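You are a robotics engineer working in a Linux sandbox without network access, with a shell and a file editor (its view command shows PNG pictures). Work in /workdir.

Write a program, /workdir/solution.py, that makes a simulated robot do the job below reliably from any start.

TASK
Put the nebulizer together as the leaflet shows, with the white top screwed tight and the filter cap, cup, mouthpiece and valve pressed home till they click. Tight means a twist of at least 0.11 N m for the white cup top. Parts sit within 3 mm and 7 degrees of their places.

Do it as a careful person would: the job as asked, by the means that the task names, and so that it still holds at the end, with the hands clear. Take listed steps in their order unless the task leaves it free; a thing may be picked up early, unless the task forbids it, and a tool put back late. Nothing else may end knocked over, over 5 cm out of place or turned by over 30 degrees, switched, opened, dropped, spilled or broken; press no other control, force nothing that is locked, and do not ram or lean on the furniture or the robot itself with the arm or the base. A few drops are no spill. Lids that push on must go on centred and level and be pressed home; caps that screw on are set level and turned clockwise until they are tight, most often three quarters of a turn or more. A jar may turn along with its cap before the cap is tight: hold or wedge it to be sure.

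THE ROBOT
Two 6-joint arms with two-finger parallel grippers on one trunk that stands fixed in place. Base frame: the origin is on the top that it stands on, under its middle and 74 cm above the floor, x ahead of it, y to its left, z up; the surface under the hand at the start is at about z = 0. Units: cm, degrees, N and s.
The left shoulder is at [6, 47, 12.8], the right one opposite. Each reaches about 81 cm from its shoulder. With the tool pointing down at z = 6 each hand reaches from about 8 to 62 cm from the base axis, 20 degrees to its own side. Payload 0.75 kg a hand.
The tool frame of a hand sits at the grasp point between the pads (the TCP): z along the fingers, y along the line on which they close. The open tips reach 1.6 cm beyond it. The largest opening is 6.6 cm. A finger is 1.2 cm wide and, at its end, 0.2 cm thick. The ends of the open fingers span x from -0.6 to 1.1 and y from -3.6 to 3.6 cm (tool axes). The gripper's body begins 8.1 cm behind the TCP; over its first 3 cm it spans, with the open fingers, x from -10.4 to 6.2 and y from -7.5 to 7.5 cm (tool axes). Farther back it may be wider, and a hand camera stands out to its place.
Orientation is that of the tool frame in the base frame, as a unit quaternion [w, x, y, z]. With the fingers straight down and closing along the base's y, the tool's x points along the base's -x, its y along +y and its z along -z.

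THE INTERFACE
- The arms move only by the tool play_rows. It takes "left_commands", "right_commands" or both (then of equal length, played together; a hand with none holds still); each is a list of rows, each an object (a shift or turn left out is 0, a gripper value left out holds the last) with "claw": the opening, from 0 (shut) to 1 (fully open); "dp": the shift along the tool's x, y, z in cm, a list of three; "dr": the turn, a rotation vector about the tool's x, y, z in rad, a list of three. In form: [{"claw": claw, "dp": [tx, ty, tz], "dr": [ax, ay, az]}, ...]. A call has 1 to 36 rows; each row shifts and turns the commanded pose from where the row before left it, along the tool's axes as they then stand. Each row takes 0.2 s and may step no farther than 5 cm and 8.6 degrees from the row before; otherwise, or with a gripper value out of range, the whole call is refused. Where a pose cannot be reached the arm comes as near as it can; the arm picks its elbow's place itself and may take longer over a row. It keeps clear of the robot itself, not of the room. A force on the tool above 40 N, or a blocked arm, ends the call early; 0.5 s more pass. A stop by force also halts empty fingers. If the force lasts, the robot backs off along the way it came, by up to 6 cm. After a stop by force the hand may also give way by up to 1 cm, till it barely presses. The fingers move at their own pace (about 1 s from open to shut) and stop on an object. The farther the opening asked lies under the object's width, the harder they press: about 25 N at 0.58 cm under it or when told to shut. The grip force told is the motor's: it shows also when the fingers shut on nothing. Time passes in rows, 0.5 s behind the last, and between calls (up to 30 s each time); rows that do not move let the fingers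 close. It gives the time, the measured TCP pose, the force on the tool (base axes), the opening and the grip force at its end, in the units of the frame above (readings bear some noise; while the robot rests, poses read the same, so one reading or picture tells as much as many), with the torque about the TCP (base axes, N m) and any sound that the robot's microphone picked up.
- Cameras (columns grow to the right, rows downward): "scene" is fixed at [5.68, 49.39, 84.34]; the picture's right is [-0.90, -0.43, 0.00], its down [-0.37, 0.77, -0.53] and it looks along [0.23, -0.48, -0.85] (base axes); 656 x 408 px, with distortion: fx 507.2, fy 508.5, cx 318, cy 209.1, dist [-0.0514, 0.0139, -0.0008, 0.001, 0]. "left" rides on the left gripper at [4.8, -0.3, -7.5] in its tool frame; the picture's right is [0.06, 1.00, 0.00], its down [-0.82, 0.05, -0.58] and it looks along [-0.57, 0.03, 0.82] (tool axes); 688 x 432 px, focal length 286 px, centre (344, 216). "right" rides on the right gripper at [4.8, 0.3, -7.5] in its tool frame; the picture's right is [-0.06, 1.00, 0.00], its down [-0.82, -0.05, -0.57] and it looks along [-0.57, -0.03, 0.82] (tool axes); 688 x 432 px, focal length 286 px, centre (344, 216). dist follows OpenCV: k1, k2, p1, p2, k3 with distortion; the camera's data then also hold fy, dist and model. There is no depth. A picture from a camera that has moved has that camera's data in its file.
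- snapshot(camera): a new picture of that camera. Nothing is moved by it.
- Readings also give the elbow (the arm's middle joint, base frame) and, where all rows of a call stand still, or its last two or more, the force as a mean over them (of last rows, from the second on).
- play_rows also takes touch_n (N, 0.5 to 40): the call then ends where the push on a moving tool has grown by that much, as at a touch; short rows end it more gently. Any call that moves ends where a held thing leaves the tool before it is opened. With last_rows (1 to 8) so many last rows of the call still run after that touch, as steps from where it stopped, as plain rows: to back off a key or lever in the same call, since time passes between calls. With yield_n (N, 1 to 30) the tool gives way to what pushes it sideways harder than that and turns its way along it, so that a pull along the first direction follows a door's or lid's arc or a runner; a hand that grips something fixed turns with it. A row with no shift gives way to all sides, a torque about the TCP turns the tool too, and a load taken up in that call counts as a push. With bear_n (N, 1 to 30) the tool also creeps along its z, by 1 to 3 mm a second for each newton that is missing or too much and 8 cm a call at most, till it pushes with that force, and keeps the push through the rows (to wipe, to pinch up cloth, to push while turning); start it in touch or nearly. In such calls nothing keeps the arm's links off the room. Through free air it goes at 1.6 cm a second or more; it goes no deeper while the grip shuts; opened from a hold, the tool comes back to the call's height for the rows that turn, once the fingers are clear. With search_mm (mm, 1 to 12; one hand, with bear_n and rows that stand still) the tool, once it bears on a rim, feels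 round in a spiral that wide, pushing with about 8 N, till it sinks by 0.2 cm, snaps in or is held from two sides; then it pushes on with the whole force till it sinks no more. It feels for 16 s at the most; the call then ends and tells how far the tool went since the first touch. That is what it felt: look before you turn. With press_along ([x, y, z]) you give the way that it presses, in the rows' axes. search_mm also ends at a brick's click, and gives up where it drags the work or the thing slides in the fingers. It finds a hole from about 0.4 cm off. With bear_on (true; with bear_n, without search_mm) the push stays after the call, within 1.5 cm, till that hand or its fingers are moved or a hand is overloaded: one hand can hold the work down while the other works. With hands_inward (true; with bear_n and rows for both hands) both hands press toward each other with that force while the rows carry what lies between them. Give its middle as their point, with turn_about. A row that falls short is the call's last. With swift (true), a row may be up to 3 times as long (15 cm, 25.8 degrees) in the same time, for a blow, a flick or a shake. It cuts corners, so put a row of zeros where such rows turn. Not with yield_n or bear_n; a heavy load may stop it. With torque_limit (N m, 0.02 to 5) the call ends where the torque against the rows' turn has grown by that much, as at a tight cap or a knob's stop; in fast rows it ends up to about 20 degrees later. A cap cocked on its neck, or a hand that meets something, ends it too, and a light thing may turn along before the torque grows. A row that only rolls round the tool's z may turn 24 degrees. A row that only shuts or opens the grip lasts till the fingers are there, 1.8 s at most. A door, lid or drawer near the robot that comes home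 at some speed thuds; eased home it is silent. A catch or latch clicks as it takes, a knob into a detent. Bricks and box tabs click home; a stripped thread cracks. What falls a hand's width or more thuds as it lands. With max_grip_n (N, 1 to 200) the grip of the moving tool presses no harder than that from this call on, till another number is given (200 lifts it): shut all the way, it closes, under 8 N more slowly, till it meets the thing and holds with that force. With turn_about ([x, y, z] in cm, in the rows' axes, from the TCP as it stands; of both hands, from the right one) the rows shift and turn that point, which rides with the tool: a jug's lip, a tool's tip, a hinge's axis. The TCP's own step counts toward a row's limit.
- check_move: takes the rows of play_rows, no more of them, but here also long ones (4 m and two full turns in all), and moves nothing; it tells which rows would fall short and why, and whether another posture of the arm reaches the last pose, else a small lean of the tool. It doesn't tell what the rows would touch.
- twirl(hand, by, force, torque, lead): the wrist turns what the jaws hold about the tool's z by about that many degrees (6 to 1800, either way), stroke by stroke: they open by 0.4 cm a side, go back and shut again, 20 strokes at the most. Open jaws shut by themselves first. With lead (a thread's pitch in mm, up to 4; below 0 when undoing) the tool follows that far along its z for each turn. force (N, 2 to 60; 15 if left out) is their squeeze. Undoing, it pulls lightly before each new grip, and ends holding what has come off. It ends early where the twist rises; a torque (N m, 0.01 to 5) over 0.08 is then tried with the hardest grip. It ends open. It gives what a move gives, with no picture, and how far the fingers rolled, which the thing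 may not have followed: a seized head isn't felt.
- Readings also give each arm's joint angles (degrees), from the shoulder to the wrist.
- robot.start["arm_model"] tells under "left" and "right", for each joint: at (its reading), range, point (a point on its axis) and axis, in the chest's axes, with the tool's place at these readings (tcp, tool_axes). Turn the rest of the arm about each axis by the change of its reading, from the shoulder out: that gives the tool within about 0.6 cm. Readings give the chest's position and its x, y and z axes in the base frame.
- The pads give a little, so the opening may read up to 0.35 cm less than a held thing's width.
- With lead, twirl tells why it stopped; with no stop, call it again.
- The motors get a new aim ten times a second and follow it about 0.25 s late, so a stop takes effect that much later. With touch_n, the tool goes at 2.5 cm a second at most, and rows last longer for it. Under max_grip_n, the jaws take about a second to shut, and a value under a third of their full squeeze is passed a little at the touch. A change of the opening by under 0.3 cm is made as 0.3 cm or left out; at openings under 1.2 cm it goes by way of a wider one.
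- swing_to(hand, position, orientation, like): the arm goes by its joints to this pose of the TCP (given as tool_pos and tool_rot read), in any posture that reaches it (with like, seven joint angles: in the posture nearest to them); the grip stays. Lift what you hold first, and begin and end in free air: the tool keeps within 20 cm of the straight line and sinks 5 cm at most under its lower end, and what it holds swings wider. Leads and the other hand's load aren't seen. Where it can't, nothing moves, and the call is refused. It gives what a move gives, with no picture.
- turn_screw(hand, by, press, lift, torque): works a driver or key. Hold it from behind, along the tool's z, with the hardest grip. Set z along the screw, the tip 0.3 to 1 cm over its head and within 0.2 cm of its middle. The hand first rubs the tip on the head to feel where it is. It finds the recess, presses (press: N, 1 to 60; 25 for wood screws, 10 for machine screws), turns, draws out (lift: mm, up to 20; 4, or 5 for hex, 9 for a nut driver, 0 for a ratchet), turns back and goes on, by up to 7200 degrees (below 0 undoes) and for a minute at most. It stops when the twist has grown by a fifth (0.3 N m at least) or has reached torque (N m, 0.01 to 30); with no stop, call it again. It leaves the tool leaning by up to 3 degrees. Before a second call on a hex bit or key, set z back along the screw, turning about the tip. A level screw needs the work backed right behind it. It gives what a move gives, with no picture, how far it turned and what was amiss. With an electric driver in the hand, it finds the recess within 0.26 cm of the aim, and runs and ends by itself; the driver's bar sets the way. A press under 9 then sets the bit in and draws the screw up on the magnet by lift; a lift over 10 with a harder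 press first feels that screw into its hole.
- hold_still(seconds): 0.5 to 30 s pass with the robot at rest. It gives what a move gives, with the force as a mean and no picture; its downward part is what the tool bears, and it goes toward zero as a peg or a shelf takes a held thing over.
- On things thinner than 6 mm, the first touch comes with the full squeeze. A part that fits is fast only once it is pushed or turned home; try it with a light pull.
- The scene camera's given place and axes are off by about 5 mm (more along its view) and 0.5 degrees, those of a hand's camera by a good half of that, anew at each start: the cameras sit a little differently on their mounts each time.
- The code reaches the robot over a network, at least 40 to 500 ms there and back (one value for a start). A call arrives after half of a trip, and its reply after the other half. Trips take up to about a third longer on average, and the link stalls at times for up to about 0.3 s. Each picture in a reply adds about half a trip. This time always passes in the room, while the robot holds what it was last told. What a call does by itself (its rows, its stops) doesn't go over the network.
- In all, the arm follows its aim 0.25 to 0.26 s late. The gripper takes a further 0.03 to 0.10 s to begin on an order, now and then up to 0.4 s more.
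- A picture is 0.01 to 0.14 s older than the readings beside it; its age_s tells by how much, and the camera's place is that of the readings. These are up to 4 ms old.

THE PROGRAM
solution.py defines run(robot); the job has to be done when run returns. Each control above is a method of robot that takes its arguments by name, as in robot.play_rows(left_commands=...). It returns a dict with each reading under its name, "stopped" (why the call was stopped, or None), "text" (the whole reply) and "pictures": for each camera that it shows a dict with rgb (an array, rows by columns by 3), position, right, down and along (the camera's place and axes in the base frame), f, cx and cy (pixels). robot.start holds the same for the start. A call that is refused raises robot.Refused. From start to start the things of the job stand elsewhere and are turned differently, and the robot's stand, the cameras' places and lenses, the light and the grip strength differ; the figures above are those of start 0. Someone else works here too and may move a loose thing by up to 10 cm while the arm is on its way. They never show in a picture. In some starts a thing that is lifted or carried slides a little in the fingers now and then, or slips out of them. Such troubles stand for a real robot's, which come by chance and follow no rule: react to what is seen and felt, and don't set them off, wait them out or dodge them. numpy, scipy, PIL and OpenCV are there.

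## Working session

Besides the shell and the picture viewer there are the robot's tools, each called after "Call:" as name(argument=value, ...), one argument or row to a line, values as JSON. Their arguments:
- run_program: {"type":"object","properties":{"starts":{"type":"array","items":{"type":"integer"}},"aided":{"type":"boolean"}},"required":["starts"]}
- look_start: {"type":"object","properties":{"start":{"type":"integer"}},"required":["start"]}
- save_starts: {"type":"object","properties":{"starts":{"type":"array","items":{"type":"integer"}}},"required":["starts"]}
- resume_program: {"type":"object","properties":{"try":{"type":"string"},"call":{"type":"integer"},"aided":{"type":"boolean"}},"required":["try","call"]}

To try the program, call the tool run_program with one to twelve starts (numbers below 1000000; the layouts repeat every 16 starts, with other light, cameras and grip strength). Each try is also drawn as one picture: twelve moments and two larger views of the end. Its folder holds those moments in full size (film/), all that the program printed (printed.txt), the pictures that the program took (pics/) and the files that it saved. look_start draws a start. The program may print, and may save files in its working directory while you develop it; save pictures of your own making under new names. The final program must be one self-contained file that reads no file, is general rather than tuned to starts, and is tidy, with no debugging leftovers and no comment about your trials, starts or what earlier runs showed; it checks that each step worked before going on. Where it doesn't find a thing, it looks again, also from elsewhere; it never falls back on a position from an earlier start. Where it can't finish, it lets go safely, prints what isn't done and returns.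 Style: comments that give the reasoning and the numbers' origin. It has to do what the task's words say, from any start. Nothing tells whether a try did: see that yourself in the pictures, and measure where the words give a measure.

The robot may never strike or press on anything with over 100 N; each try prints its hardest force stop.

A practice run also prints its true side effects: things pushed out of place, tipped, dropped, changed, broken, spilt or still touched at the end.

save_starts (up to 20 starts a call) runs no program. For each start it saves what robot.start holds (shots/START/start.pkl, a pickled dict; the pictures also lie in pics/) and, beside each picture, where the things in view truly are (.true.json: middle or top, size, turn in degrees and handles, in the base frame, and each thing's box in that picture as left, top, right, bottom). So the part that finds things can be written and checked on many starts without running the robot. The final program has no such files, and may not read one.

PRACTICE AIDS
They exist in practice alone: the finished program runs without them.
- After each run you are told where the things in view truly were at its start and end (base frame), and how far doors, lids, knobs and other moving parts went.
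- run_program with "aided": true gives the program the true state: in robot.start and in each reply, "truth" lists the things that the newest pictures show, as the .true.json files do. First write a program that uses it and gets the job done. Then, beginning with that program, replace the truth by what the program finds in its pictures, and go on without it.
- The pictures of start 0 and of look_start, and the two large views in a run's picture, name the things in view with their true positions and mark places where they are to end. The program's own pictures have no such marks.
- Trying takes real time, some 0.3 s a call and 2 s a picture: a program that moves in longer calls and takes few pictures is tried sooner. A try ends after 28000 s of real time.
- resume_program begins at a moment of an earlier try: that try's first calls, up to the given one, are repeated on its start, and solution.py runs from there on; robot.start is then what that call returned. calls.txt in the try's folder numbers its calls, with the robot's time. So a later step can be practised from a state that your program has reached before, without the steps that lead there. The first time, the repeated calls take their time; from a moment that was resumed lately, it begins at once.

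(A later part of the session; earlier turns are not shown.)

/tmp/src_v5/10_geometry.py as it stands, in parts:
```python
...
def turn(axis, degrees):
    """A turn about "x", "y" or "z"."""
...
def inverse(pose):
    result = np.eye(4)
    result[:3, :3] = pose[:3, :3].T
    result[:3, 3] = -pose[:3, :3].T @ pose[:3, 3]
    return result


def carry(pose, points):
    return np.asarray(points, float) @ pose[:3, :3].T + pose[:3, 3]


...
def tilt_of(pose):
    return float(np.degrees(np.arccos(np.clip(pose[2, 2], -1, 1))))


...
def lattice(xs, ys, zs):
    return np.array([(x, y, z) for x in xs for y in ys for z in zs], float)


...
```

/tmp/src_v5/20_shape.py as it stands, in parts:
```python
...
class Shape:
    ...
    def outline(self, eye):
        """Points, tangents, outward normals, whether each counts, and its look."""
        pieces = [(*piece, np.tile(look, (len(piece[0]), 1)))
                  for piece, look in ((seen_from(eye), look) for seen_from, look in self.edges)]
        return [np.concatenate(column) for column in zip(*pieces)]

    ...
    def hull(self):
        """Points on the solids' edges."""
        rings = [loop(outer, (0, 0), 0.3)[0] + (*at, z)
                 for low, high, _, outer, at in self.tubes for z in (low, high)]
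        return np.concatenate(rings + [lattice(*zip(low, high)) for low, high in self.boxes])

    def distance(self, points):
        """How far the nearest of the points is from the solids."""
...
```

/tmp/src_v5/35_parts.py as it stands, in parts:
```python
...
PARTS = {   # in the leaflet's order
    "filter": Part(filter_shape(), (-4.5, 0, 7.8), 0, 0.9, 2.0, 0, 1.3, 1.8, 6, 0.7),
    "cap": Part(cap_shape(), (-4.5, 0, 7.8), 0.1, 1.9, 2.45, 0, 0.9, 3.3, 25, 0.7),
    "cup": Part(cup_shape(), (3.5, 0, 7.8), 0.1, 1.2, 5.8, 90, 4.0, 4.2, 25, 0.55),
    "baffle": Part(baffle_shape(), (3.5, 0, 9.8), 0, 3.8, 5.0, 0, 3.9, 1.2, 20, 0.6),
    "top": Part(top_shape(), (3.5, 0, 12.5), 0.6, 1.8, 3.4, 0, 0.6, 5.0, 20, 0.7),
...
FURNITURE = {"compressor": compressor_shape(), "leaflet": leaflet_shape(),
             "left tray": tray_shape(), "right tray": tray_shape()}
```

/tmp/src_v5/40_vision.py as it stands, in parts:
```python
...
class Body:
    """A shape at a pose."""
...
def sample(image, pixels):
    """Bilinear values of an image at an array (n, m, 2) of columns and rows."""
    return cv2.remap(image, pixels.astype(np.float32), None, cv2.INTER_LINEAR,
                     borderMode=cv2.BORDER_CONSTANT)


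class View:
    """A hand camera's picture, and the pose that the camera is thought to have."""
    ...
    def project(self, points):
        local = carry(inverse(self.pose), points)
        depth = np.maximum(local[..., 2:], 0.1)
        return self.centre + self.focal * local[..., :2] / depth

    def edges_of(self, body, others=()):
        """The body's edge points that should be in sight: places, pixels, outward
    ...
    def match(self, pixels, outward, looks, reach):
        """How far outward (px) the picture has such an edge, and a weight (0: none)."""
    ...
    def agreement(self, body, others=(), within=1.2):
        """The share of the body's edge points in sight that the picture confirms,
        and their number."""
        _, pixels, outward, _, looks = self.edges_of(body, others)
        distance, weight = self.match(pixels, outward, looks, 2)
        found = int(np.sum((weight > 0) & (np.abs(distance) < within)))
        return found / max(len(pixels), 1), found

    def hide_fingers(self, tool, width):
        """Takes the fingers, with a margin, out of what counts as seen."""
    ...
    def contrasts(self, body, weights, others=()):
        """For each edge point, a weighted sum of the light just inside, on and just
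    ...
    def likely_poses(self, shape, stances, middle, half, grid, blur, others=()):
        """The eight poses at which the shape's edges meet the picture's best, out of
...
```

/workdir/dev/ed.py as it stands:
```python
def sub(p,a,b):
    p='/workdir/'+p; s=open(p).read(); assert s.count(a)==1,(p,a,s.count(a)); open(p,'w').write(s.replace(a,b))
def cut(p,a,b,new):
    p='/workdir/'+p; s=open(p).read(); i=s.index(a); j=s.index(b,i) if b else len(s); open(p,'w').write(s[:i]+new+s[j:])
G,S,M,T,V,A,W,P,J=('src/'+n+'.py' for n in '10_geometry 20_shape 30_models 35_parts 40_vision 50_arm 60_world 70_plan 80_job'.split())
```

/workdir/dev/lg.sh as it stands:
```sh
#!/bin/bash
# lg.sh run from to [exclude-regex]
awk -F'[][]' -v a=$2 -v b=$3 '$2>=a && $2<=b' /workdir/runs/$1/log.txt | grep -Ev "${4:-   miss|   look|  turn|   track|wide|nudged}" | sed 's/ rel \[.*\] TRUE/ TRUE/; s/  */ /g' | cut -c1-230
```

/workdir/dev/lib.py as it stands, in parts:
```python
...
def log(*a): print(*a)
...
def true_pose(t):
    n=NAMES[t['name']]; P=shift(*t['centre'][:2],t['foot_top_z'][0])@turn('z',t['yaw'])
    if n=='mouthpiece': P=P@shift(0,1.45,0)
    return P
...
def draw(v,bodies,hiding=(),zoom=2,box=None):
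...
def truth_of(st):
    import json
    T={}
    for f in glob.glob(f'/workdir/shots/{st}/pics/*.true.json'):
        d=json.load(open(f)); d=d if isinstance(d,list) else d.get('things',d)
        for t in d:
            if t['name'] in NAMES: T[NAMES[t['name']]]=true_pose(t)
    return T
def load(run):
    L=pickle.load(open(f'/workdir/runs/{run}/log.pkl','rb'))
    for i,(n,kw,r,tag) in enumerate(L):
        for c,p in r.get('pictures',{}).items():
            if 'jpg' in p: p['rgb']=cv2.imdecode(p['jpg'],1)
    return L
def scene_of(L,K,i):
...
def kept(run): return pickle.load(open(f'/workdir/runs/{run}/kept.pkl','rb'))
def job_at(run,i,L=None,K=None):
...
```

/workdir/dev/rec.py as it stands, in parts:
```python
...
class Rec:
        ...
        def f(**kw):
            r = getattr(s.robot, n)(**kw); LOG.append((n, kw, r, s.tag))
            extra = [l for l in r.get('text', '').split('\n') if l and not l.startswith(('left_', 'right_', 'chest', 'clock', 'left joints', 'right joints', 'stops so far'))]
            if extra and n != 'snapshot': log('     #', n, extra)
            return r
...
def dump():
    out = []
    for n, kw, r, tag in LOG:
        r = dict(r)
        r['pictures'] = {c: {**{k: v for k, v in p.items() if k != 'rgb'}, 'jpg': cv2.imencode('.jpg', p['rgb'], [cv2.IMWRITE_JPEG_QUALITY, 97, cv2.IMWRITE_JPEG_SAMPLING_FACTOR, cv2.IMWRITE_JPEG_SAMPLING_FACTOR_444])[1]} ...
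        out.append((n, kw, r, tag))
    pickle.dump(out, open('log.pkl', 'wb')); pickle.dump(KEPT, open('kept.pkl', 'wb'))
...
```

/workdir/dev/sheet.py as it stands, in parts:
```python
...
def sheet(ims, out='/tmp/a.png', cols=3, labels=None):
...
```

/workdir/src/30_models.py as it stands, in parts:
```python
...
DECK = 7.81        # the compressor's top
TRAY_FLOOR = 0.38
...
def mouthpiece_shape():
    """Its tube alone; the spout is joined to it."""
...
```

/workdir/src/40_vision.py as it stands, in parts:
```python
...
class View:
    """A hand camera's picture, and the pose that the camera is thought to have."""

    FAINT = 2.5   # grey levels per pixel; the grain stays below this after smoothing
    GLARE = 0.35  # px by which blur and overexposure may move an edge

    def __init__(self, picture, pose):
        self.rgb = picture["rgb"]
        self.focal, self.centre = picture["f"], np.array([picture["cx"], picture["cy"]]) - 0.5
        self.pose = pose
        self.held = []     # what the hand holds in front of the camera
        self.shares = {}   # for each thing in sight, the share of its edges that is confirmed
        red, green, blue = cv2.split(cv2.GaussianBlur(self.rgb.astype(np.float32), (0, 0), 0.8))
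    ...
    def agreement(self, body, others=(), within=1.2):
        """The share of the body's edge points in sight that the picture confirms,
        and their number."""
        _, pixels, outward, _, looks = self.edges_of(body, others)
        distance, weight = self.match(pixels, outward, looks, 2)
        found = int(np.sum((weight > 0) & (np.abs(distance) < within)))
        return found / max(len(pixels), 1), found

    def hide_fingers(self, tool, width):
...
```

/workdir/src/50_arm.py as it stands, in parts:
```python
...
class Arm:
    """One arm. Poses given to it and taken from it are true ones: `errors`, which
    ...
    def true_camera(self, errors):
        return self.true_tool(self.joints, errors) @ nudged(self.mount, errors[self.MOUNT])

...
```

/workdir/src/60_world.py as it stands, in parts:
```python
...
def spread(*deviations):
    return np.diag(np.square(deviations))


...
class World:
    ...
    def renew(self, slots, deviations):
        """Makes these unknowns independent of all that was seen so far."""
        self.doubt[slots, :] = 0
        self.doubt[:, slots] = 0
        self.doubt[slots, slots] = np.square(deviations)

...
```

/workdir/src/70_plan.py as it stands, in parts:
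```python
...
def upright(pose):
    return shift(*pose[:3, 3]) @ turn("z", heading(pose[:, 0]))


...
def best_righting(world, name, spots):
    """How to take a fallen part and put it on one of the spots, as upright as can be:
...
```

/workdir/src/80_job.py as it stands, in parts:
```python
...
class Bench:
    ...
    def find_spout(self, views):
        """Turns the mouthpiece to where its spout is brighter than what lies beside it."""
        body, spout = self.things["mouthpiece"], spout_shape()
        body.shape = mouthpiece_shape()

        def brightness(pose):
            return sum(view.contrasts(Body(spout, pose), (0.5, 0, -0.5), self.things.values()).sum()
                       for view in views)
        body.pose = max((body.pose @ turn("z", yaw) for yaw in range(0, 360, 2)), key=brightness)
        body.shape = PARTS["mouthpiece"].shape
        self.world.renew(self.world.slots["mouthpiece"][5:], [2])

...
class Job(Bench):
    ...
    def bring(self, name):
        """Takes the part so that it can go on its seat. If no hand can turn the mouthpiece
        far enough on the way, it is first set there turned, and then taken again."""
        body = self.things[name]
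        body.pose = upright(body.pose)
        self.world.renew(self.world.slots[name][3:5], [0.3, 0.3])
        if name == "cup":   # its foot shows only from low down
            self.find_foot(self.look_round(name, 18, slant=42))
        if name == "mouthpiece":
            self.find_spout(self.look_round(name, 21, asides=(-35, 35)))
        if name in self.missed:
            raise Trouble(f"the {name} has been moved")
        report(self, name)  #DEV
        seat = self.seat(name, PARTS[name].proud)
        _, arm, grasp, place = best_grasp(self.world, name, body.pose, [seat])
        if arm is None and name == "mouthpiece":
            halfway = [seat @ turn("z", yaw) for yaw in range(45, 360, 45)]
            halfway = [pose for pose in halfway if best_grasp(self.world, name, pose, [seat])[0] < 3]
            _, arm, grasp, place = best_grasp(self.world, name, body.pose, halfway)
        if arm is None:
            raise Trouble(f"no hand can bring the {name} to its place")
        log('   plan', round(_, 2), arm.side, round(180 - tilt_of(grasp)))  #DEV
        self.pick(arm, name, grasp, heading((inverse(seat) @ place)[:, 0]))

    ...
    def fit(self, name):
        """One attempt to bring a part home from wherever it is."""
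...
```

```bash
cd /workdir/dev; python3 - <<'E'
from ed import *
sub(J,'''        """Turns the mouthpiece to where its spout is brighter than what lies beside it."""''','''        """Turns the mouthpiece to where its spout stands out most from what lies beside it."""''')
sub(J,'''        def brightness(pose):
            return sum(view.contrasts(Body(spout, pose), (0.5, 0, -0.5), self.things.values()).sum()
                       for view in views)
        body.pose = max((body.pose @ turn("z", yaw) for yaw in range(0, 360, 2)), key=brightness)''','''        def contrast(pose):   # chance edges give 0.3
            steps = [view.contrasts(Body(spout, pose), (0.5, 0, -0.5), self.things.values())
                     for view in views]
            return np.sum(np.abs(np.concatenate(steps)) - 0.3)
        body.pose = max((body.pose @ turn("z", yaw) for yaw in range(0, 360, 2)), key=contrast)''')
sub(J,'''        body.pose = upright(body.pose)
        self.world.renew(self.world.slots[name][3:5], [0.3, 0.3])
''','''        if body.pose[2, 3] < DECK + 0.5:   # it stands on a level floor
            body.pose = upright(body.pose)
            self.world.renew(self.world.slots[name][3:5], [0.3, 0.3])
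''')
E
cat > r1.py <<'E'
from lib import *
import time
for run,i,name in [('016_start19',81,'cap'),('016_start20',81,'cap'),('016_start22',999,'cap'),('016_start23',999,'cap'),('016_start24',61,'filter')]:
    K=kept(run); i=max(j for j in K if j<=i and name in K[j]['things'])
    job,v=job_at(run,i); b=job.things[name]; print(run,i,name,b.pose[:3,3],round(tilt_of(b.pose)),'low',b.hull()[:,2].min().round(2),{n:round(t.distance(b.hull()),1) for n,t in job.things.items() if t is not b and t.distance(b.hull())<8})
    spots = [spot for tray in ("left tray", "right tray") if tray in job.things for spot in carry(job.things[tray].pose, lattice((-4, 0, 4), (-4, 0, 4), [TRAY_FLOOR]))]
    t=time.time()
    try:
        arm,grasp,pose=best_righting(job.world,name,spots); print('  ',arm.side,'lean',180-round(tilt_of(b.pose@grasp)),180-round(tilt_of(pose@grasp)),'tilt',round(tilt_of(pose)),pose[:3,3])
    except Trouble as e: print('  ',e)
    print('   t',round(time.time()-t,1))
E
python3 r1.py
```

```text
016_start19 81 cap [29.54 15.28  2.68] 168 low 0.03 {'compressor': np.float64(2.8), 'left tray': np.float64(2.4)}
   no hand can get near enough to stand the cap up
   t 2.8
016_start20 81 cap [21.37 12.99  2.79] 179 low 0.41 {'compressor': np.float64(1.6), 'left tray': np.float64(3.9)}
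   no hand can get near enough to stand the cap up
   t 3.1
016_start22 98 cap [27.86 21.69  2.98] 178 low 0.59 {'left tray': np.float64(2.0), 'cup': np.float64(4.2)}
   no hand can get near enough to stand the cap up
   t 3.2
016_start23 112 cap [46.25 24.9   2.54] 178 low 0.14 {'left tray': np.float64(5.3)}
   no hand can get near enough to stand the cap up
   t 3.1
016_start24 61 filter [40.32 21.56  1.21] 91 low 0.28 {'left tray': np.float64(0.0), 'cup': np.float64(4.9)}
   no hand can get near enough to stand the filter up
   t 1.9
```

```bash
cd /workdir/dev; ./lg.sh 016_start26 0 50 '   miss|  turn|wide|track' | cut -c1-170; ./lg.sh 016_start26 300 350 | cut -c1-200
```

```text
[0] -- find right tray [ 30. -24. 0.]
[0] TODROP {np.str_('baffle'), np.str_('cup'), np.str_('top')}
[3] look right 
[3] search right tray [180, 175, 171] (array([ 28.8, -20.4, 0. ]), 0)
[5] look right right=1.00
[5] EST right tray [ 29.48 -20.65 -0. ] yaw 71.0 tilt 0.0 TRUE [29.9, -20.4, 1.0] yaw -110.0 tilt 0 z [0.0, 2.0]
[7] look right right=0.99
[7] search baffle [49, 45, 44, 41] (array([ 27.45, -15.48, 0.25]), 0)
[7] search top [] []
[7] search mouthpiece [] []
[7] search valve [90, 88] (array([ 24.15, -22.38, 0.25]), 0)
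[9] look right right=1.00 baffl=0.84 valve=1.00
[9] search top [46, 45, 43, 41] (array([ 34.35, -18.33, 0.25]), 0)
[9] search mouthpiece [] []
[11] look right right=1.00 baffl=0.87 top=0.94 valve=1.00
[11] search mouthpiece [] []
[11] -- find compressor [31. 0. 3.]
[14] look left right=0.92 baffl=0.98 top=0.98
[14] search compressor [348, 342, 71, 69] (array([33., 6., 0.]), 0)
[16] look left compr=0.92 right=0.99
[16] EST compressor [32.61 4.7 0. ] yaw -8.2 tilt 0.0 TRUE [32.4, 4.8, 4.6] yaw -8.0 tilt 0 z [0.0, 9.1]
[16] -- find leaflet [44.61 4.7 0. ]
[18] look left compr=0.92 right=1.00 baffl=0.97 valve=0.99
[18] search leaflet [92, 90, 89, 23] (array([45.81, -4.5 , 0. ]), 0)
[21] look right compr=0.55 leafl=1.00
[21] EST leaflet [45.69 -4.82 0. ] yaw -93.7 tilt 0.0 TRUE [55.3, -5.3, 13.3] yaw -93.0 tilt 0 z [0.0, 26.5]
[21] -- find left tray [30. 24. 0.]
[24] look left compr=0.91
[24] search left tray [196, 194, 191, 186] (array([31.2, 25.2, 0. ]), 0)
[26] look left compr=0.98 left =0.99
[26] EST left tray [30.98 25.3 0. ] yaw 2.6 tilt 0.0 TRUE [30.8, 25.4, 0.6] yaw -87.0 tilt 0 z [0.0, 1.1]
[28] look left compr=0.94 left =0.96
[28] search filter [56] (array([27.3 , 28.68, 0.25]), 0)
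[28] search cap [93, 88, 85] (array([27.6 , 21.63, 0.25]), 0)
[28] search cup [123, 121, 104, 101] (array([34.65, 25.23, 0.25]), 0)
[28] EST right tray [ 29.85 -20.59 -0.02] yaw 70.3 tilt 0.0 TRUE [29.9, -20.4, 1.0] yaw -110.0 tilt 0 z [0.0, 2.0]
[28] EST baffle [ 27.47 -15.46 0.42] yaw 0.3 tilt 0.0 TRUE [27.5, -15.3, 2.9] yaw -110.0 tilt 0 z [0.4, 5.4]
[28] EST valve [ 24.28 -22.28 0.58] yaw -0.0 tilt 0.0 TRUE [24.3, -22.1, 1.3] yaw -110.0 tilt 0 z [0.4, 2.3]
[28] EST top [ 34.39 -18.3 0.48] yaw 0.1 tilt 0.0 TRUE [34.5, -18.0, 2.1] yaw -110.0 tilt 0 z [0.4, 3.8]
[28] EST compressor [32.53 4.62 -0. ] yaw -7.9 tilt 0.0 TRUE [32.4, 4.8, 4.6] yaw -8.0 tilt 0 z [0.0, 9.1]
[28] EST leaflet [45.7 -4.89 0. ] yaw -93.7 tilt 0.0 TRUE [55.3, -5.3, 13.3] yaw -93.0 tilt 0 z [0.0, 26.5]
[28] EST left tray [31. 25.28 0. ] yaw 2.6 tilt 0.0 TRUE [30.8, 25.4, 0.6] yaw -87.0 tilt 0 z [0.0, 1.1]
[28] EST filter [27.36 28.63 0.4 ] yaw -0.0 tilt 0.0 TRUE [27.2, 28.7, 1.4] yaw -87.0 tilt 0 z [0.4, 2.4]
[28] EST cap [27.68 21.6 0.32] yaw -0.0 tilt 0.0 TRUE [27.5, 21.8, 1.6] yaw -87.0 tilt 0 z [0.4, 2.9]
[28] EST cup [34.53 25.44 0.34] yaw 0.0 tilt 0.0 TRUE [34.3, 25.6, 3.3] yaw -87.0 tilt 0 z [0.4, 6.2]
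[28] == fit filter 0
[28] -- find mouthpiece [ 29.48 -20.65 -0. ]
[31] nudged? compressor 0.46 0.52
[31] look right compr=0.46 right=0.99 baffl=0.87 top=0.70 valve=1.00
[31] search mouthpiece [22] (array([ 32.61, -25.36, 5.04]), 155)
[33] nudged? mouthpiece 0.46 0.45
[33] look right right=1.00 baffl=0.84 top=0.65 mouth=0.46
[35] nudged? compressor 0.49 0.49
[35] nudged? cup 0.38 0.39
[35] nudged? top 0.62 0.73
[35] nudged? mouthpiece 0.19 0.3
[35] look right compr=0.49 left =1.00 right=0.98 filte=0.71 cup=0.38 baffl=0.97 top=0.62 mouth=0.19 valve=0.99
[37] look right right=1.00 baffl=0.83 top=0.73 valve=1.00
[37] search mouthpiece [20] (array([ 34.17, -25.94, 1.06]), 35)
[39] nudged? mouthpiece 0.29 0.31
[39] look right right=1.00 baffl=0.82 top=0.73 mouth=0.29
[41] look right compr=0.60 right=1.00 baffl=0.94 top=0.84
[41] search mouthpiece [2] (array([43.3 , -2.22, 1.06]), 35)
[43] nudged? mouthpiece 0.09 0.25
[43] look right compr=0.74 mouth=0.09
[45] look right right=1.00 top=0.69 valve=1.00
[45] search mouthpiece [30] (array([ 37.86, -16.94, 1.06]), 35)
[47] nudged? mouthpiece 0.47 0.55
[47] look right right=1.00 top=1.00 mouth=0.47
[49] nudged? mouthpiece 0.26 0.42
[49] look right compr=0.60 left =0.98 right=0.99 cup=0.63 baffl=0.83 top=0.97 mouth=0.26
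[300] EST baffle [ 27.51 -15.37 0.44] yaw 0.2 tilt 0.3 TRUE [27.5, -15.3, 2.9] yaw -110.0 tilt 0 z [0.4, 5.4]
[301] shut 1.17 20.0
[304] DROP baffle 0.6 [30.08 -2.67 16.3 ]
[307] TROUBLE the baffle slipped out of the fingers
[309] == fit baffle 1
[309] -- find baffle [30. -2.7 0. ]
[312] search baffle [69, 54, 35] (array([31.09, -3.45, 1.45]), 97)
[316] EST baffle [30.95 -3.49 1.38] yaw -14.9 tilt 96.2 TRUE [30.3, -5.8, 0.9] yaw 73.0 tilt 97 z [-0.6, 2.4]
[316] off baffle [-4.01 -8.3 -8.42] 96.2 -7.4
[316] stand up baffle right 96 24 40 32 [ 30.41 -24.4 0.96]
[326] EST baffle [30.96 -3.49 1.31] yaw -14.9 tilt 96.2 TRUE [30.3, -5.8, 0.9] yaw 73.0 tilt 97 z [-0.6, 2.4]
[327] shut 1.23 18.3
[338] == fit baffle 2
[338] -- find baffle [ 30.41 -24.4 0.96]
[341] search baffle [64, 59, 46, 22] (array([ 36.34, -23.65, 1.45]), 97)
[345] EST baffle [ 36.12 -23.6 1.65] yaw -87.8 tilt 94.8 TRUE [33.6, -23.6, 1.3] yaw -87.0 tilt 97 z [-0.3, 2.9]
[345] off baffle [ 3.74 -27.56 -8.16] 94.8 -80.2
[345] stand up baffle right 95 48 48 1 [ 32.32 -25.52 0.36]
```

```bash
cd /workdir/dev; cat > s4.py <<'E'
from lib import *
run='016_start26'; L=load(run); K=kept(run); ims=[]
t=[x for x in L[0][2]['truth']+sum([e[2].get('truth') or [] for e in L[:12]],[]) if 'mouth' in x['name']][0]; print(t)
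for i in (7,9,11,31):
    v,B=scene_of(L,K,i); b=Body(PARTS['mouthpiece'].shape,true_pose(t)); v.fit(b,spread(.3,.3,.2,.05,.05,3),list(B.values()))
    c=v.project(carry(b.pose,(0,0,2))); box=(c[0]-60,c[1]-60,c[0]+60,c[1]+60)
    print(i,b.pose[:3,3],v.agreement(b,list(B.values())),v.agreement(Body(mouthpiece_shape(),b.pose),list(B.values())))
    ims+= [draw(v,[],zoom=3,box=tuple(np.round(box))),draw(v,[b],zoom=3,box=tuple(np.round(box)))]
sheet(ims[::2]+ims[1::2],cols=4)
E
python3 s4.py
```

```text
{'name': 'clear mouthpiece', 'centre': [31.0, -25.0, 2.7], 'size': [2.8, 5.7, 4.5], 'yaw': -110.0, 'tilt': 0, 'foot_top_z': [0.4, 4.9]}
7 [ 32.13 -25.77   0.65] (0.6410256410256411, 125) (0.525974025974026, 81)
9 [ 32.25 -25.7    0.51] (0.6758241758241759, 123) (0.5384615384615384, 77)
11 [ 32.26 -25.7    0.53] (0.6179775280898876, 110) (0.42142857142857143, 59)
31 [ 32.24 -25.67   0.6 ] (0.6275510204081632, 123) (0.5454545454545454, 84)
```

View /tmp/a.png

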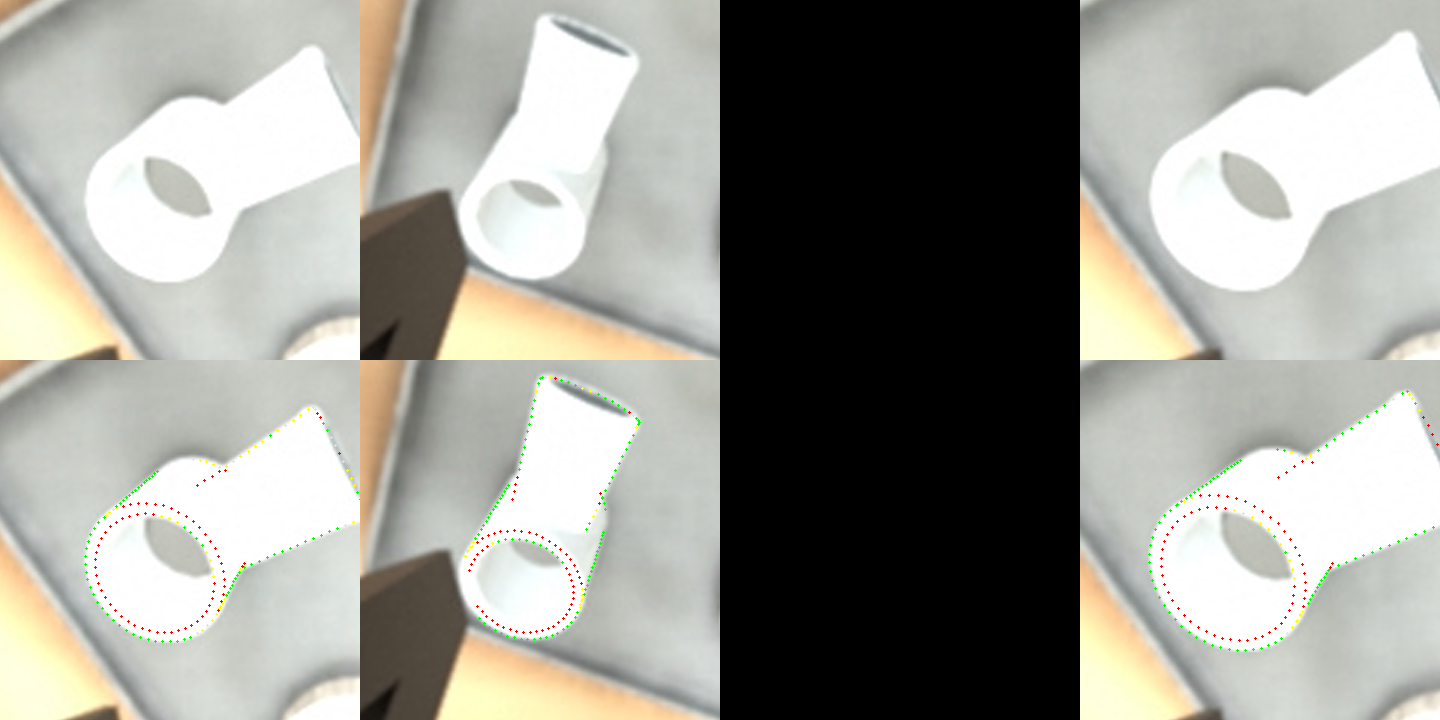

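Call:
save_starts(
  starts=[100,101,102,103,104,105,106,107,108,109,110,111,112,113,114,115,116,117,118,119],
)

```text
shots/100: start.pkl, pics/000_scene.true.json, pics/000_right.true.json, pics/000_left.true.json
shots/101: start.pkl, pics/000_scene.true.json, pics/000_right.true.json, pics/000_left.true.json
shots/102: start.pkl, pics/000_scene.true.json, pics/000_right.true.json, pics/000_left.true.json
shots/103: start.pkl, pics/000_scene.true.json, pics/000_right.true.json, pics/000_left.true.json
shots/104: start.pkl, pics/000_scene.true.json, pics/000_right.true.json, pics/000_left.true.json
shots/105: start.pkl, pics/000_scene.true.json, pics/000_right.true.json, pics/000_left.true.json
shots/106: start.pkl, pics/000_scene.true.json, pics/000_right.true.json, pics/000_left.true.json
shots/107: start.pkl, pics/000_scene.true.json, pics/000_right.true.json, pics/000_left.true.json
shots/108: start.pkl, pics/000_scene.true.json, pics/000_right.true.json, pics/000_left.true.json
shots/109: start.pkl, pics/000_scene.true.json, pics/000_right.true.json, pics/000_left.true.json
shots/110: start.pkl, pics/000_scene.true.json, pics/000_right.true.json, pics/000_left.true.json
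shots/111: start.pkl, pics/000_scene.true.json, pics/000_right.true.json, pics/000_left.true.json
shots/112: start.pkl, pics/000_scene.true.json, pics/000_right.true.json, pics/000_left.true.json
shots/113: start.pkl, pics/000_scene.true.json, pics/000_right.true.json, pics/000_left.true.json
shots/114: start.pkl, pics/000_scene.true.json, pics/000_right.true.json, pics/000_left.true.json
shots/115: start.pkl, pics/000_scene.true.json, pics/000_right.true.json, pics/000_left.true.json
shots/116: start.pkl, pics/000_scene.true.json, pics/000_right.true.json, pics/000_left.true.json
shots/117: start.pkl, pics/000_scene.true.json, pics/000_right.true.json, pics/000_left.true.json
shots/118: start.pkl, pics/000_scene.true.json, pics/000_right.true.json, pics/000_left.true.json
shots/119: start.pkl, pics/000_scene.true.json, pics/000_right.true.json, pics/000_left.true.json
```

Call:
save_starts(
  starts=[120,121,122,123,124,125,126,127,128,129,130,131,132,133,134,135,136,137,138,139],
)

```text
shots/120: start.pkl, pics/000_scene.true.json, pics/000_right.true.json, pics/000_left.true.json
shots/121: start.pkl, pics/000_scene.true.json, pics/000_right.true.json, pics/000_left.true.json
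shots/122: start.pkl, pics/000_scene.true.json, pics/000_right.true.json, pics/000_left.true.json
shots/123: start.pkl, pics/000_scene.true.json, pics/000_right.true.json, pics/000_left.true.json
shots/124: start.pkl, pics/000_scene.true.json, pics/000_right.true.json, pics/000_left.true.json
shots/125: start.pkl, pics/000_scene.true.json, pics/000_right.true.json, pics/000_left.true.json
shots/126: start.pkl, pics/000_scene.true.json, pics/000_right.true.json, pics/000_left.true.json
shots/127: start.pkl, pics/000_scene.true.json, pics/000_right.true.json, pics/000_left.true.json
shots/128: start.pkl, pics/000_scene.true.json, pics/000_right.true.json, pics/000_left.true.json
shots/129: start.pkl, pics/000_scene.true.json, pics/000_right.true.json, pics/000_left.true.json
shots/130: start.pkl, pics/000_scene.true.json, pics/000_right.true.json, pics/000_left.true.json
shots/131: start.pkl, pics/000_scene.true.json, pics/000_right.true.json, pics/000_left.true.json
shots/132: start.pkl, pics/000_scene.true.json, pics/000_right.true.json, pics/000_left.true.json
shots/133: start.pkl, pics/000_scene.true.json, pics/000_right.true.json, pics/000_left.true.json
shots/134: start.pkl, pics/000_scene.true.json, pics/000_right.true.json, pics/000_left.true.json
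shots/135: start.pkl, pics/000_scene.true.json, pics/000_right.true.json, pics/000_left.true.json
shots/136: start.pkl, pics/000_scene.true.json, pics/000_right.true.json, pics/000_left.true.json
shots/137: start.pkl, pics/000_scene.true.json, pics/000_right.true.json, pics/000_left.true.json
shots/138: start.pkl, pics/000_scene.true.json, pics/000_right.true.json, pics/000_left.true.json
shots/139: start.pkl, pics/000_scene.true.json, pics/000_right.true.json, pics/000_left.true.json
```

Call:
save_starts(
  starts=[140,141,142,143,144,145,146,147,148,149,150,151,152,153,154,155,156,157,158,159],
)

```text
shots/140: start.pkl, pics/000_scene.true.json, pics/000_right.true.json, pics/000_left.true.json
shots/141: start.pkl, pics/000_scene.true.json, pics/000_right.true.json, pics/000_left.true.json
shots/142: start.pkl, pics/000_scene.true.json, pics/000_right.true.json, pics/000_left.true.json
shots/143: start.pkl, pics/000_scene.true.json, pics/000_right.true.json, pics/000_left.true.json
shots/144: start.pkl, pics/000_scene.true.json, pics/000_right.true.json, pics/000_left.true.json
shots/145: start.pkl, pics/000_scene.true.json, pics/000_right.true.json, pics/000_left.true.json
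shots/146: start.pkl, pics/000_scene.true.json, pics/000_right.true.json, pics/000_left.true.json
shots/147: start.pkl, pics/000_scene.true.json, pics/000_right.true.json, pics/000_left.true.json
shots/148: start.pkl, pics/000_scene.true.json, pics/000_right.true.json, pics/000_left.true.json
shots/149: start.pkl, pics/000_scene.true.json, pics/000_right.true.json, pics/000_left.true.json
shots/150: start.pkl, pics/000_scene.true.json, pics/000_right.true.json, pics/000_left.true.json
shots/151: start.pkl, pics/000_scene.true.json, pics/000_right.true.json, pics/000_left.true.json
shots/152: start.pkl, pics/000_scene.true.json, pics/000_right.true.json, pics/000_left.true.json
shots/153: start.pkl, pics/000_scene.true.json, pics/000_right.true.json, pics/000_left.true.json
shots/154: start.pkl, pics/000_scene.true.json, pics/000_right.true.json, pics/000_left.true.json
shots/155: start.pkl, pics/000_scene.true.json, pics/000_right.true.json, pics/000_left.true.json
shots/156: start.pkl, pics/000_scene.true.json, pics/000_right.true.json, pics/000_left.true.json
shots/157: start.pkl, pics/000_scene.true.json, pics/000_right.true.json, pics/000_left.true.json
shots/158: start.pkl, pics/000_scene.true.json, pics/000_right.true.json, pics/000_left.true.json
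shots/159: start.pkl, pics/000_scene.true.json, pics/000_right.true.json, pics/000_left.true.json
```

Call:
save_starts(
  starts=[160,161,162,163,164,165,166,167,168,169,170,171,172,173,174,175,176,177,178,179],
)

```text
shots/160: start.pkl, pics/000_scene.true.json, pics/000_right.true.json, pics/000_left.true.json
shots/161: start.pkl, pics/000_scene.true.json, pics/000_right.true.json, pics/000_left.true.json
shots/162: start.pkl, pics/000_scene.true.json, pics/000_right.true.json, pics/000_left.true.json
shots/163: start.pkl, pics/000_scene.true.json, pics/000_right.true.json, pics/000_left.true.json
shots/164: start.pkl, pics/000_scene.true.json, pics/000_right.true.json, pics/000_left.true.json
shots/165: start.pkl, pics/000_scene.true.json, pics/000_right.true.json, pics/000_left.true.json
shots/166: start.pkl, pics/000_scene.true.json, pics/000_right.true.json, pics/000_left.true.json
shots/167: start.pkl, pics/000_scene.true.json, pics/000_right.true.json, pics/000_left.true.json
shots/168: start.pkl, pics/000_scene.true.json, pics/000_right.true.json, pics/000_left.true.json
shots/169: start.pkl, pics/000_scene.true.json, pics/000_right.true.json, pics/000_left.true.json
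shots/170: start.pkl, pics/000_scene.true.json, pics/000_right.true.json, pics/000_left.true.json
shots/171: start.pkl, pics/000_scene.true.json, pics/000_right.true.json, pics/000_left.true.json
shots/172: start.pkl, pics/000_scene.true.json, pics/000_right.true.json, pics/000_left.true.json
shots/173: start.pkl, pics/000_scene.true.json, pics/000_right.true.json, pics/000_left.true.json
shots/174: start.pkl, pics/000_scene.true.json, pics/000_right.true.json, pics/000_left.true.json
shots/175: start.pkl, pics/000_scene.true.json, pics/000_right.true.json, pics/000_left.true.json
shots/176: start.pkl, pics/000_scene.true.json, pics/000_right.true.json, pics/000_left.true.json
shots/177: start.pkl, pics/000_scene.true.json, pics/000_right.true.json, pics/000_left.true.json
shots/178: start.pkl, pics/000_scene.true.json, pics/000_right.true.json, pics/000_left.true.json
shots/179: start.pkl, pics/000_scene.true.json, pics/000_right.true.json, pics/000_left.true.json
```

```bash
cd /workdir/dev; cat > x1.py <<'E'
from lib import *
rows=[]
def stats(rgb):
    g=rgb.astype(np.float32); top=g[:140]
    wood=(top[...,0]-top[...,2]>25)&(top[...,0]>=top[...,1])
    w=np.median(top[wood],0) if wood.sum()>500 else np.zeros(3)
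    l=g.mean(2); n=l-cv2.GaussianBlur(l,(0,0),1.5); noise=1.48*np.median(np.abs(n[:140]))
    g1=np.hypot(*np.gradient(cv2.GaussianBlur(l,(0,0),0.5))); g2=np.hypot(*np.gradient(cv2.GaussianBlur(l,(0,0),2)))
    m=g2>np.percentile(g2,99.3); return (*w,(g.min(2)>248).mean()*100,noise,np.median(g1[m]/g2[m]))
for d in sorted(glob.glob('../shots/*'),key=lambda d:int(d.split('/')[-1])):
    s=pickle.load(open(d+'/start.pkl','rb'))
    for c in ('left','right'): rows.append((int(d.split('/')[-1]),c,*stats(s['pictures'][c]['rgb'])))
for d in sorted(glob.glob('../runs/01[5-7]*')):
    L=pickle.load(open(d+'/log.pkl','rb'))
    for c in ('left','right'): rows.append((int(d.split('start')[-1]),c,*stats(cv2.imdecode(L[0][2]['pictures'][c]['jpg'],1))))
pickle.dump(rows,open('/tmp/expo.pkl','wb'))
for k,nm in ((3,'woodG'),(5,'sat%'),(6,'noise'),(7,'sharp')):
    r=sorted(rows,key=lambda r:r[k]); print(nm,np.percentile([x[k] for x in r],[0,5,25,50,75,95,100])); print('  low',[(x[0],x[1][0],round(float(x[k]),2)) for x in r[:8]]); print('  high',[(x[0],x[1][0],round(float(x[k]),2)) for x in r[::-1][:14]])
print([ (x[1],np.round(x[2:],1)) for x in rows if x[0]==26])
E
python3 x1.py
```

```text
woodG [107.   129.55 146.   158.   170.   190.   209.  ]
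  low [(2, 'r', 107.0), (3, 'r', 115.0), (12, 'l', 118.0), (24, 'r', 121.0), (1, 'l', 124.0), (169, 'r', 125.0), (13, 'l', 127.0), (117, 'r', 127.0)]
  high [(116, 'r', 209.0), (36, 'l', 202.0), (179, 'r', 202.0), (149, 'l', 200.0), (143, 'r', 200.0), (37, 'r', 199.0), (100, 'r', 196.0), (15, 'l', 195.0), (5, 'l', 193.0), (15, 'r', 191.0), (8, 'l', 191.0), (17, 'r', 190.0), (127, 'r', 190.0), (7, 'l', 190.0)]
sat% [ 0.    0.    0.    0.23  4.33 11.5  21.05]
  low [(1, 'l', 0.0), (2, 'r', 0.0), (3, 'r', 0.0), (4, 'r', 0.0), (5, 'r', 0.0), (6, 'l', 0.0), (6, 'r', 0.0), (10, 'r', 0.0)]
  high [(26, 'r', 21.05), (37, 'r', 18.89), (36, 'l', 17.14), (102, 'r', 16.23), (179, 'r', 16.15), (116, 'r', 15.0), (20, 'l', 13.41), (148, 'l', 13.05), (46, 'l', 12.73), (143, 'r', 12.32), (161, 'l', 12.07), (100, 'r', 11.93), (0, 'r', 11.15), (122, 'r', 10.58)]
noise [0.68 0.84 1.09 1.33 1.85 2.33 2.76]
  low [(102, 'l', 0.68), (122, 'r', 0.72), (6, 'r', 0.72), (0, 'r', 0.77), (133, 'r', 0.77), (119, 'l', 0.79), (100, 'l', 0.81), (152, 'r', 0.81)]
  high [(108, 'l', 2.76), (167, 'l', 2.64), (25, 'r', 2.56), (131, 'l', 2.55), (46, 'l', 2.48), (178, 'r', 2.46), (158, 'l', 2.45), (162, 'l', 2.44), (9, 'r', 2.4), (150, 'l', 2.36), (1, 'r', 2.34), (101, 'r', 2.33), (37, 'l', 2.32), (118, 'r', 2.31)]
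sharp [1.65 1.74 1.87 1.99 2.17 2.42 2.65]
  low [(118, 'r', 1.65), (31, 'r', 1.67), (3, 'r', 1.67), (16, 'l', 1.68), (24, 'l', 1.69), (25, 'l', 1.7), (122, 'r', 1.7), (144, 'l', 1.71)]
  high [(41, 'l', 2.65), (149, 'r', 2.52), (46, 'l', 2.52), (110, 'r', 2.5), (145, 'l', 2.45), (24, 'r', 2.45), (35, 'l', 2.45), (27, 'l', 2.44), (115, 'l', 2.44), (161, 'l', 2.44), (104, 'r', 2.44), (11, 'l', 2.43), (113, 'l', 2.42), (179, 'l', 2.4)]
[('left', array([191. , 151. , 111. ,   3.9,   1.9,   2. ])), ('right', array([231. , 187. , 140. ,  21.1,   0.9,   1.8]))]
```

```bash
cd /workdir/dev; cat > x2.py <<'E'
from lib import *
# share of edge points found, by brightness at the point, over recorded runs
import collections
H=collections.defaultdict(lambda:np.zeros(2))
bins=[0,200,225,235,240,244,247,249,251,253,256]
for run in ['016_start26','017_start37','017_start36','017_start46']:
    L=load(run); K=kept(run)
    for i in [i for i in K if i<(300 if '26' in run else 999)][::3]:
        v,B=scene_of(L,K,i)
        for n,b in B.items():
            if n in('leaflet',) or (n=='mouthpiece' and '26' in run): continue
            _,px,out,_,looks=v.edges_of(b,list(B.values()))
            if len(px)<30: continue
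            d,w=v.match(px,out,looks,2); ok=(w>0)&(abs(d)<1.2); light=sample(v.channels,px[None])[0][:,0]
            white=np.isin(looks[:,0],(0,4))&(looks[:,1]>=0)
            for k,o,wh in zip(np.digitize(light,bins),ok,white): H[(n if wh else 'other',k)]+=(o,1)
for n in sorted({k[0] for k in H}): print('%-11s'%n,' '.join('%d:%.2f(%d)'%(bins[k-1],H[n,k][0]/H[n,k][1],H[n,k][1]) for k in range(1,len(bins)) if H[n,k][1]))
E
python3 x2.py
cat > x3.py <<'E'
from lib import *
ims=[]
for st,c in [(102,'right'),(179,'right'),(116,'right'),(148,'left'),(143,'right'),(149,'left')]:
    ims.append(cv2.resize(pickle.load(open(f'../shots/{st}/start.pkl','rb'))['pictures'][c]['rgb'][:260,120:568],None,fx=1,fy=1))
sheet(ims,cols=3)
E
python3 x3.py
```

```text
cap         0:0.95(509) 200:1.00(1)
compressor  0:0.86(6502) 200:0.90(4547) 225:0.79(1290) 235:0.74(461) 240:0.64(322) 244:0.71(251) 247:0.55(161) 249:0.42(168) 251:0.16(173) 253:0.01(336)
cup         0:0.95(2635) 200:0.90(1400) 225:0.73(451) 235:0.41(200) 240:0.34(149) 244:0.45(77) 247:0.39(66) 249:0.15(55) 251:0.08(111) 253:0.03(144)
filter      0:0.90(863) 200:1.00(130) 225:0.93(30) 235:1.00(17) 240:1.00(5) 244:1.00(2) 247:0.50(2) 249:0.50(2) 251:0.00(4) 253:0.00(22)
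mouthpiece  0:0.87(6082) 200:0.80(1547) 225:0.88(275) 235:0.83(156) 240:0.45(110) 244:0.49(43) 247:0.75(40) 249:0.44(41) 251:0.08(73) 253:0.02(83)
other       0:0.92(31770) 200:0.93(4500) 225:0.88(1073) 235:0.89(498) 240:0.84(224) 244:0.84(111) 247:0.53(66) 249:0.46(92) 251:0.12(66) 253:0.01(196)
top         0:0.87(5839) 200:0.94(2029) 225:0.92(493) 235:0.89(166) 240:0.84(132) 244:0.83(69) 247:0.67(49) 249:0.45(56) 251:0.18(74) 253:0.00(71)
```

View /tmp/a.png

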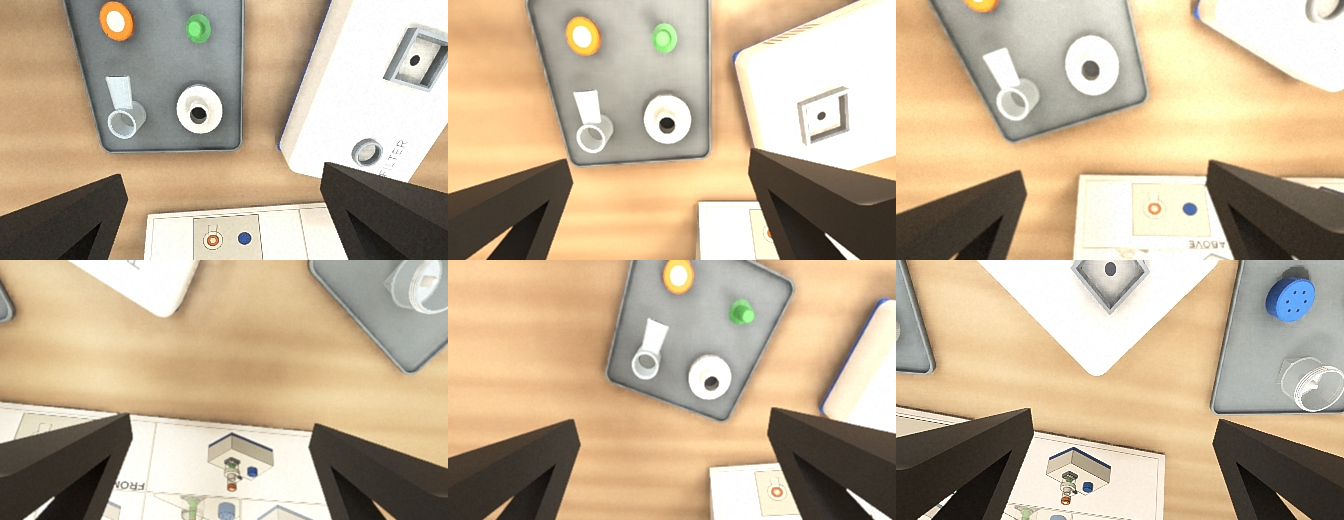

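```bash
cd /workdir/dev; cat > x4.py <<'E'
from lib import *
import json, collections
# shares after a fit from the true pose, in start pictures, and in start 26's survey
R=collections.defaultdict(list)
def one(tag,v,n,P,others):
    sh=mouthpiece_shape() if n=='mouthpiece' else PARTS[n].shape
    best=None
    for st in v.likely_poses(sh,[np.eye(4)],(*P[:2,3],0.25),3,0.15,1.5,others)[:4]:
        b=Body(sh,st); v.fit(b,spread(.4,.4,.4,.5,.5,3),others); s,f=v.agreement(b,others)
        whole=sh.outline(carry(inverse(st),v.pose[:3,3]))[3].sum(); inside=len(v.edges_of(b,others)[0])
        if best is None or f>best[1]: best=(s,f,whole,inside)
    if best: 
        v2=copy.copy(v); v2.free=np.ones_like(v.free)
        px=v.project(carry(P,sh.hull()))
        if px.min()>30 and px[:,0].max()<650 and sample(cv2.erode(v.free,np.ones((31,31))),px[None]).min()>.99: R[n].append((round(best[0],2),round(1.6*best[1]/best[2],2),tag))
for st in range(100,180):
    s=pickle.load(open(f'../shots/{st}/start.pkl','rb')); T=truth_of(st)
    class Rb: start=s
    for c in ('left','right'):
        arm=Arm(Rb,c); v=View(s['pictures'][c],arm.true_camera(arm.errors)); v.hide_fingers(arm.tool,arm.width)
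        for n in PARTS:
            if n in T: one(f'{st}{c[0]}',v,n,T[n],[Body(FURNITURE['compressor'],T['compressor'])])
run='016_start26'; L=load(run); K=kept(run); T=truth_of(10)
for i in (7,9,11,31,37,45):
    v,B=scene_of(L,K,i)
    for n in ('top','mouthpiece'): one(f'26:{i}',v,n,T[n],[])
for n,r in R.items(): print(n,len(r),'share',[(float(a),c) for a,b,c in sorted(r)[:5]],'whole',[(float(b),c) for a,b,c in sorted(r,key=lambda x:x[1])[:5]], 'enough',PARTS[n].enough)
E
python3 x4.py
python3 - <<'E'
from ed import *
sub(V,'''        found = int(np.sum((weight > 0) & (np.abs(distance) < within)))
        return found / max(len(pixels), 1), found
''','''        found = (weight > 0) & (np.abs(distance) < within)
        if not found.any():
            return 0.0, 0
        # Where the picture is burnt out, white on white can make no edge.
        burnt = (sample(self.channels, pixels[None])[0, :, 0] > self.BURNT) & np.isin(looks[:, 0], (0, 4))
        return found.sum() / max(np.sum(found | ~burnt | (looks[:, 1] < 0)), len(found) / 2), found.sum()
''')
sub(V,'''    GLARE = 0.35  # px''','''    BURNT = 247   # grey level from which on the cameras clip
    GLARE = 0.35  # px''')
E
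python3 x4.py
```

```text
top 97 share [(0.66, '105l'), (0.7, '26:7'), (0.7, '26:31'), (0.71, '26:9'), (0.74, '26:37')] whole [(0.89, '105l'), (0.98, '136l'), (0.99, '153l'), (1.1, '137l'), (1.12, '26:7')] enough 0.7
mouthpiece 56 share [(0.41, '26:11'), (0.72, '103r'), (0.72, '107r'), (0.75, '135r'), (0.76, '116r')] whole [(0.66, '26:11'), (1.15, '103r'), (1.17, '107r'), (1.21, '135r'), (1.22, '116r')] enough 0.6
cup 25 share [(0.73, '124l'), (0.76, '156l'), (0.78, '117l'), (0.8, '151l'), (0.8, '103l')] whole [(1.16, '124l'), (1.2, '156l'), (1.26, '117l'), (1.27, '151l'), (1.28, '119l')] enough 0.55
cap 28 share [(0.82, '137l'), (0.86, '120l'), (0.87, '153l'), (0.87, '140l'), (0.9, '152l')] whole [(1.3, '137l'), (1.38, '120l'), (1.38, '153l'), (1.39, '140l'), (1.43, '150l')] enough 0.7
filter 41 share [(0.79, '137l'), (0.84, '105l'), (0.87, '172l'), (0.87, '129l'), (0.87, '153l')] whole [(1.04, '172l'), (1.07, '108l'), (1.27, '137l'), (1.34, '105l'), (1.39, '129l')] enough 0.7
baffle 30 share [(0.31, '121l'), (0.6, '140l'), (0.62, '170l'), (0.64, '177r'), (0.65, '113r')] whole [(0.45, '121l'), (0.88, '140l'), (0.9, '170l'), (0.98, '161r'), (0.98, '177r')] enough 0.6
valve 24 share [(0.86, '113l'), (0.91, '125r'), (0.93, '157r'), (0.95, '124r'), (0.95, '128r')] whole [(1.38, '113l'), (1.46, '125r'), (1.49, '157r'), (1.52, '124r'), (1.52, '128r')] enough 0.7
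top 97 share [(0.66, '105l'), (0.75, '153l'), (0.75, '137l'), (0.77, '105r'), (0.8, '117l')] whole [(0.89, '105l'), (0.98, '136l'), (0.99, '153l'), (1.1, '137l'), (1.12, '26:7')] enough 0.7
mouthpiece 56 share [(0.64, '26:11'), (0.72, '103r'), (0.72, '107r'), (0.77, '123r'), (0.78, '119r')] whole [(0.66, '26:11'), (1.15, '103r'), (1.17, '107r'), (1.21, '135r'), (1.22, '116r')] enough 0.6
cup 25 share [(0.73, '124l'), (0.76, '156l'), (0.78, '117l'), (0.8, '151l'), (0.8, '103l')] whole [(1.16, '124l'), (1.2, '156l'), (1.26, '117l'), (1.27, '151l'), (1.28, '119l')] enough 0.55
cap 28 share [(0.82, '137l'), (0.86, '120l'), (0.87, '153l'), (0.87, '140l'), (0.9, '152l')] whole [(1.3, '137l'), (1.38, '120l'), (1.38, '153l'), (1.39, '140l'), (1.43, '150l')] enough 0.7
filter 41 share [(0.79, '137l'), (0.84, '105l'), (0.87, '172l'), (0.87, '129l'), (0.87, '153l')] whole [(1.04, '172l'), (1.07, '108l'), (1.27, '137l'), (1.34, '105l'), (1.39, '129l')] enough 0.7
baffle 30 share [(0.31, '121l'), (0.6, '140l'), (0.62, '170l'), (0.64, '177r'), (0.65, '113r')] whole [(0.45, '121l'), (0.88, '140l'), (0.9, '170l'), (0.98, '161r'), (0.98, '177r')] enough 0.6
valve 24 share [(0.86, '113l'), (0.91, '125r'), (0.93, '157r'), (0.95, '124r'), (0.95, '128r')] whole [(1.38, '113l'), (1.46, '125r'), (1.49, '157r'), (1.52, '124r'), (1.52, '128r')] enough 0.7
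```

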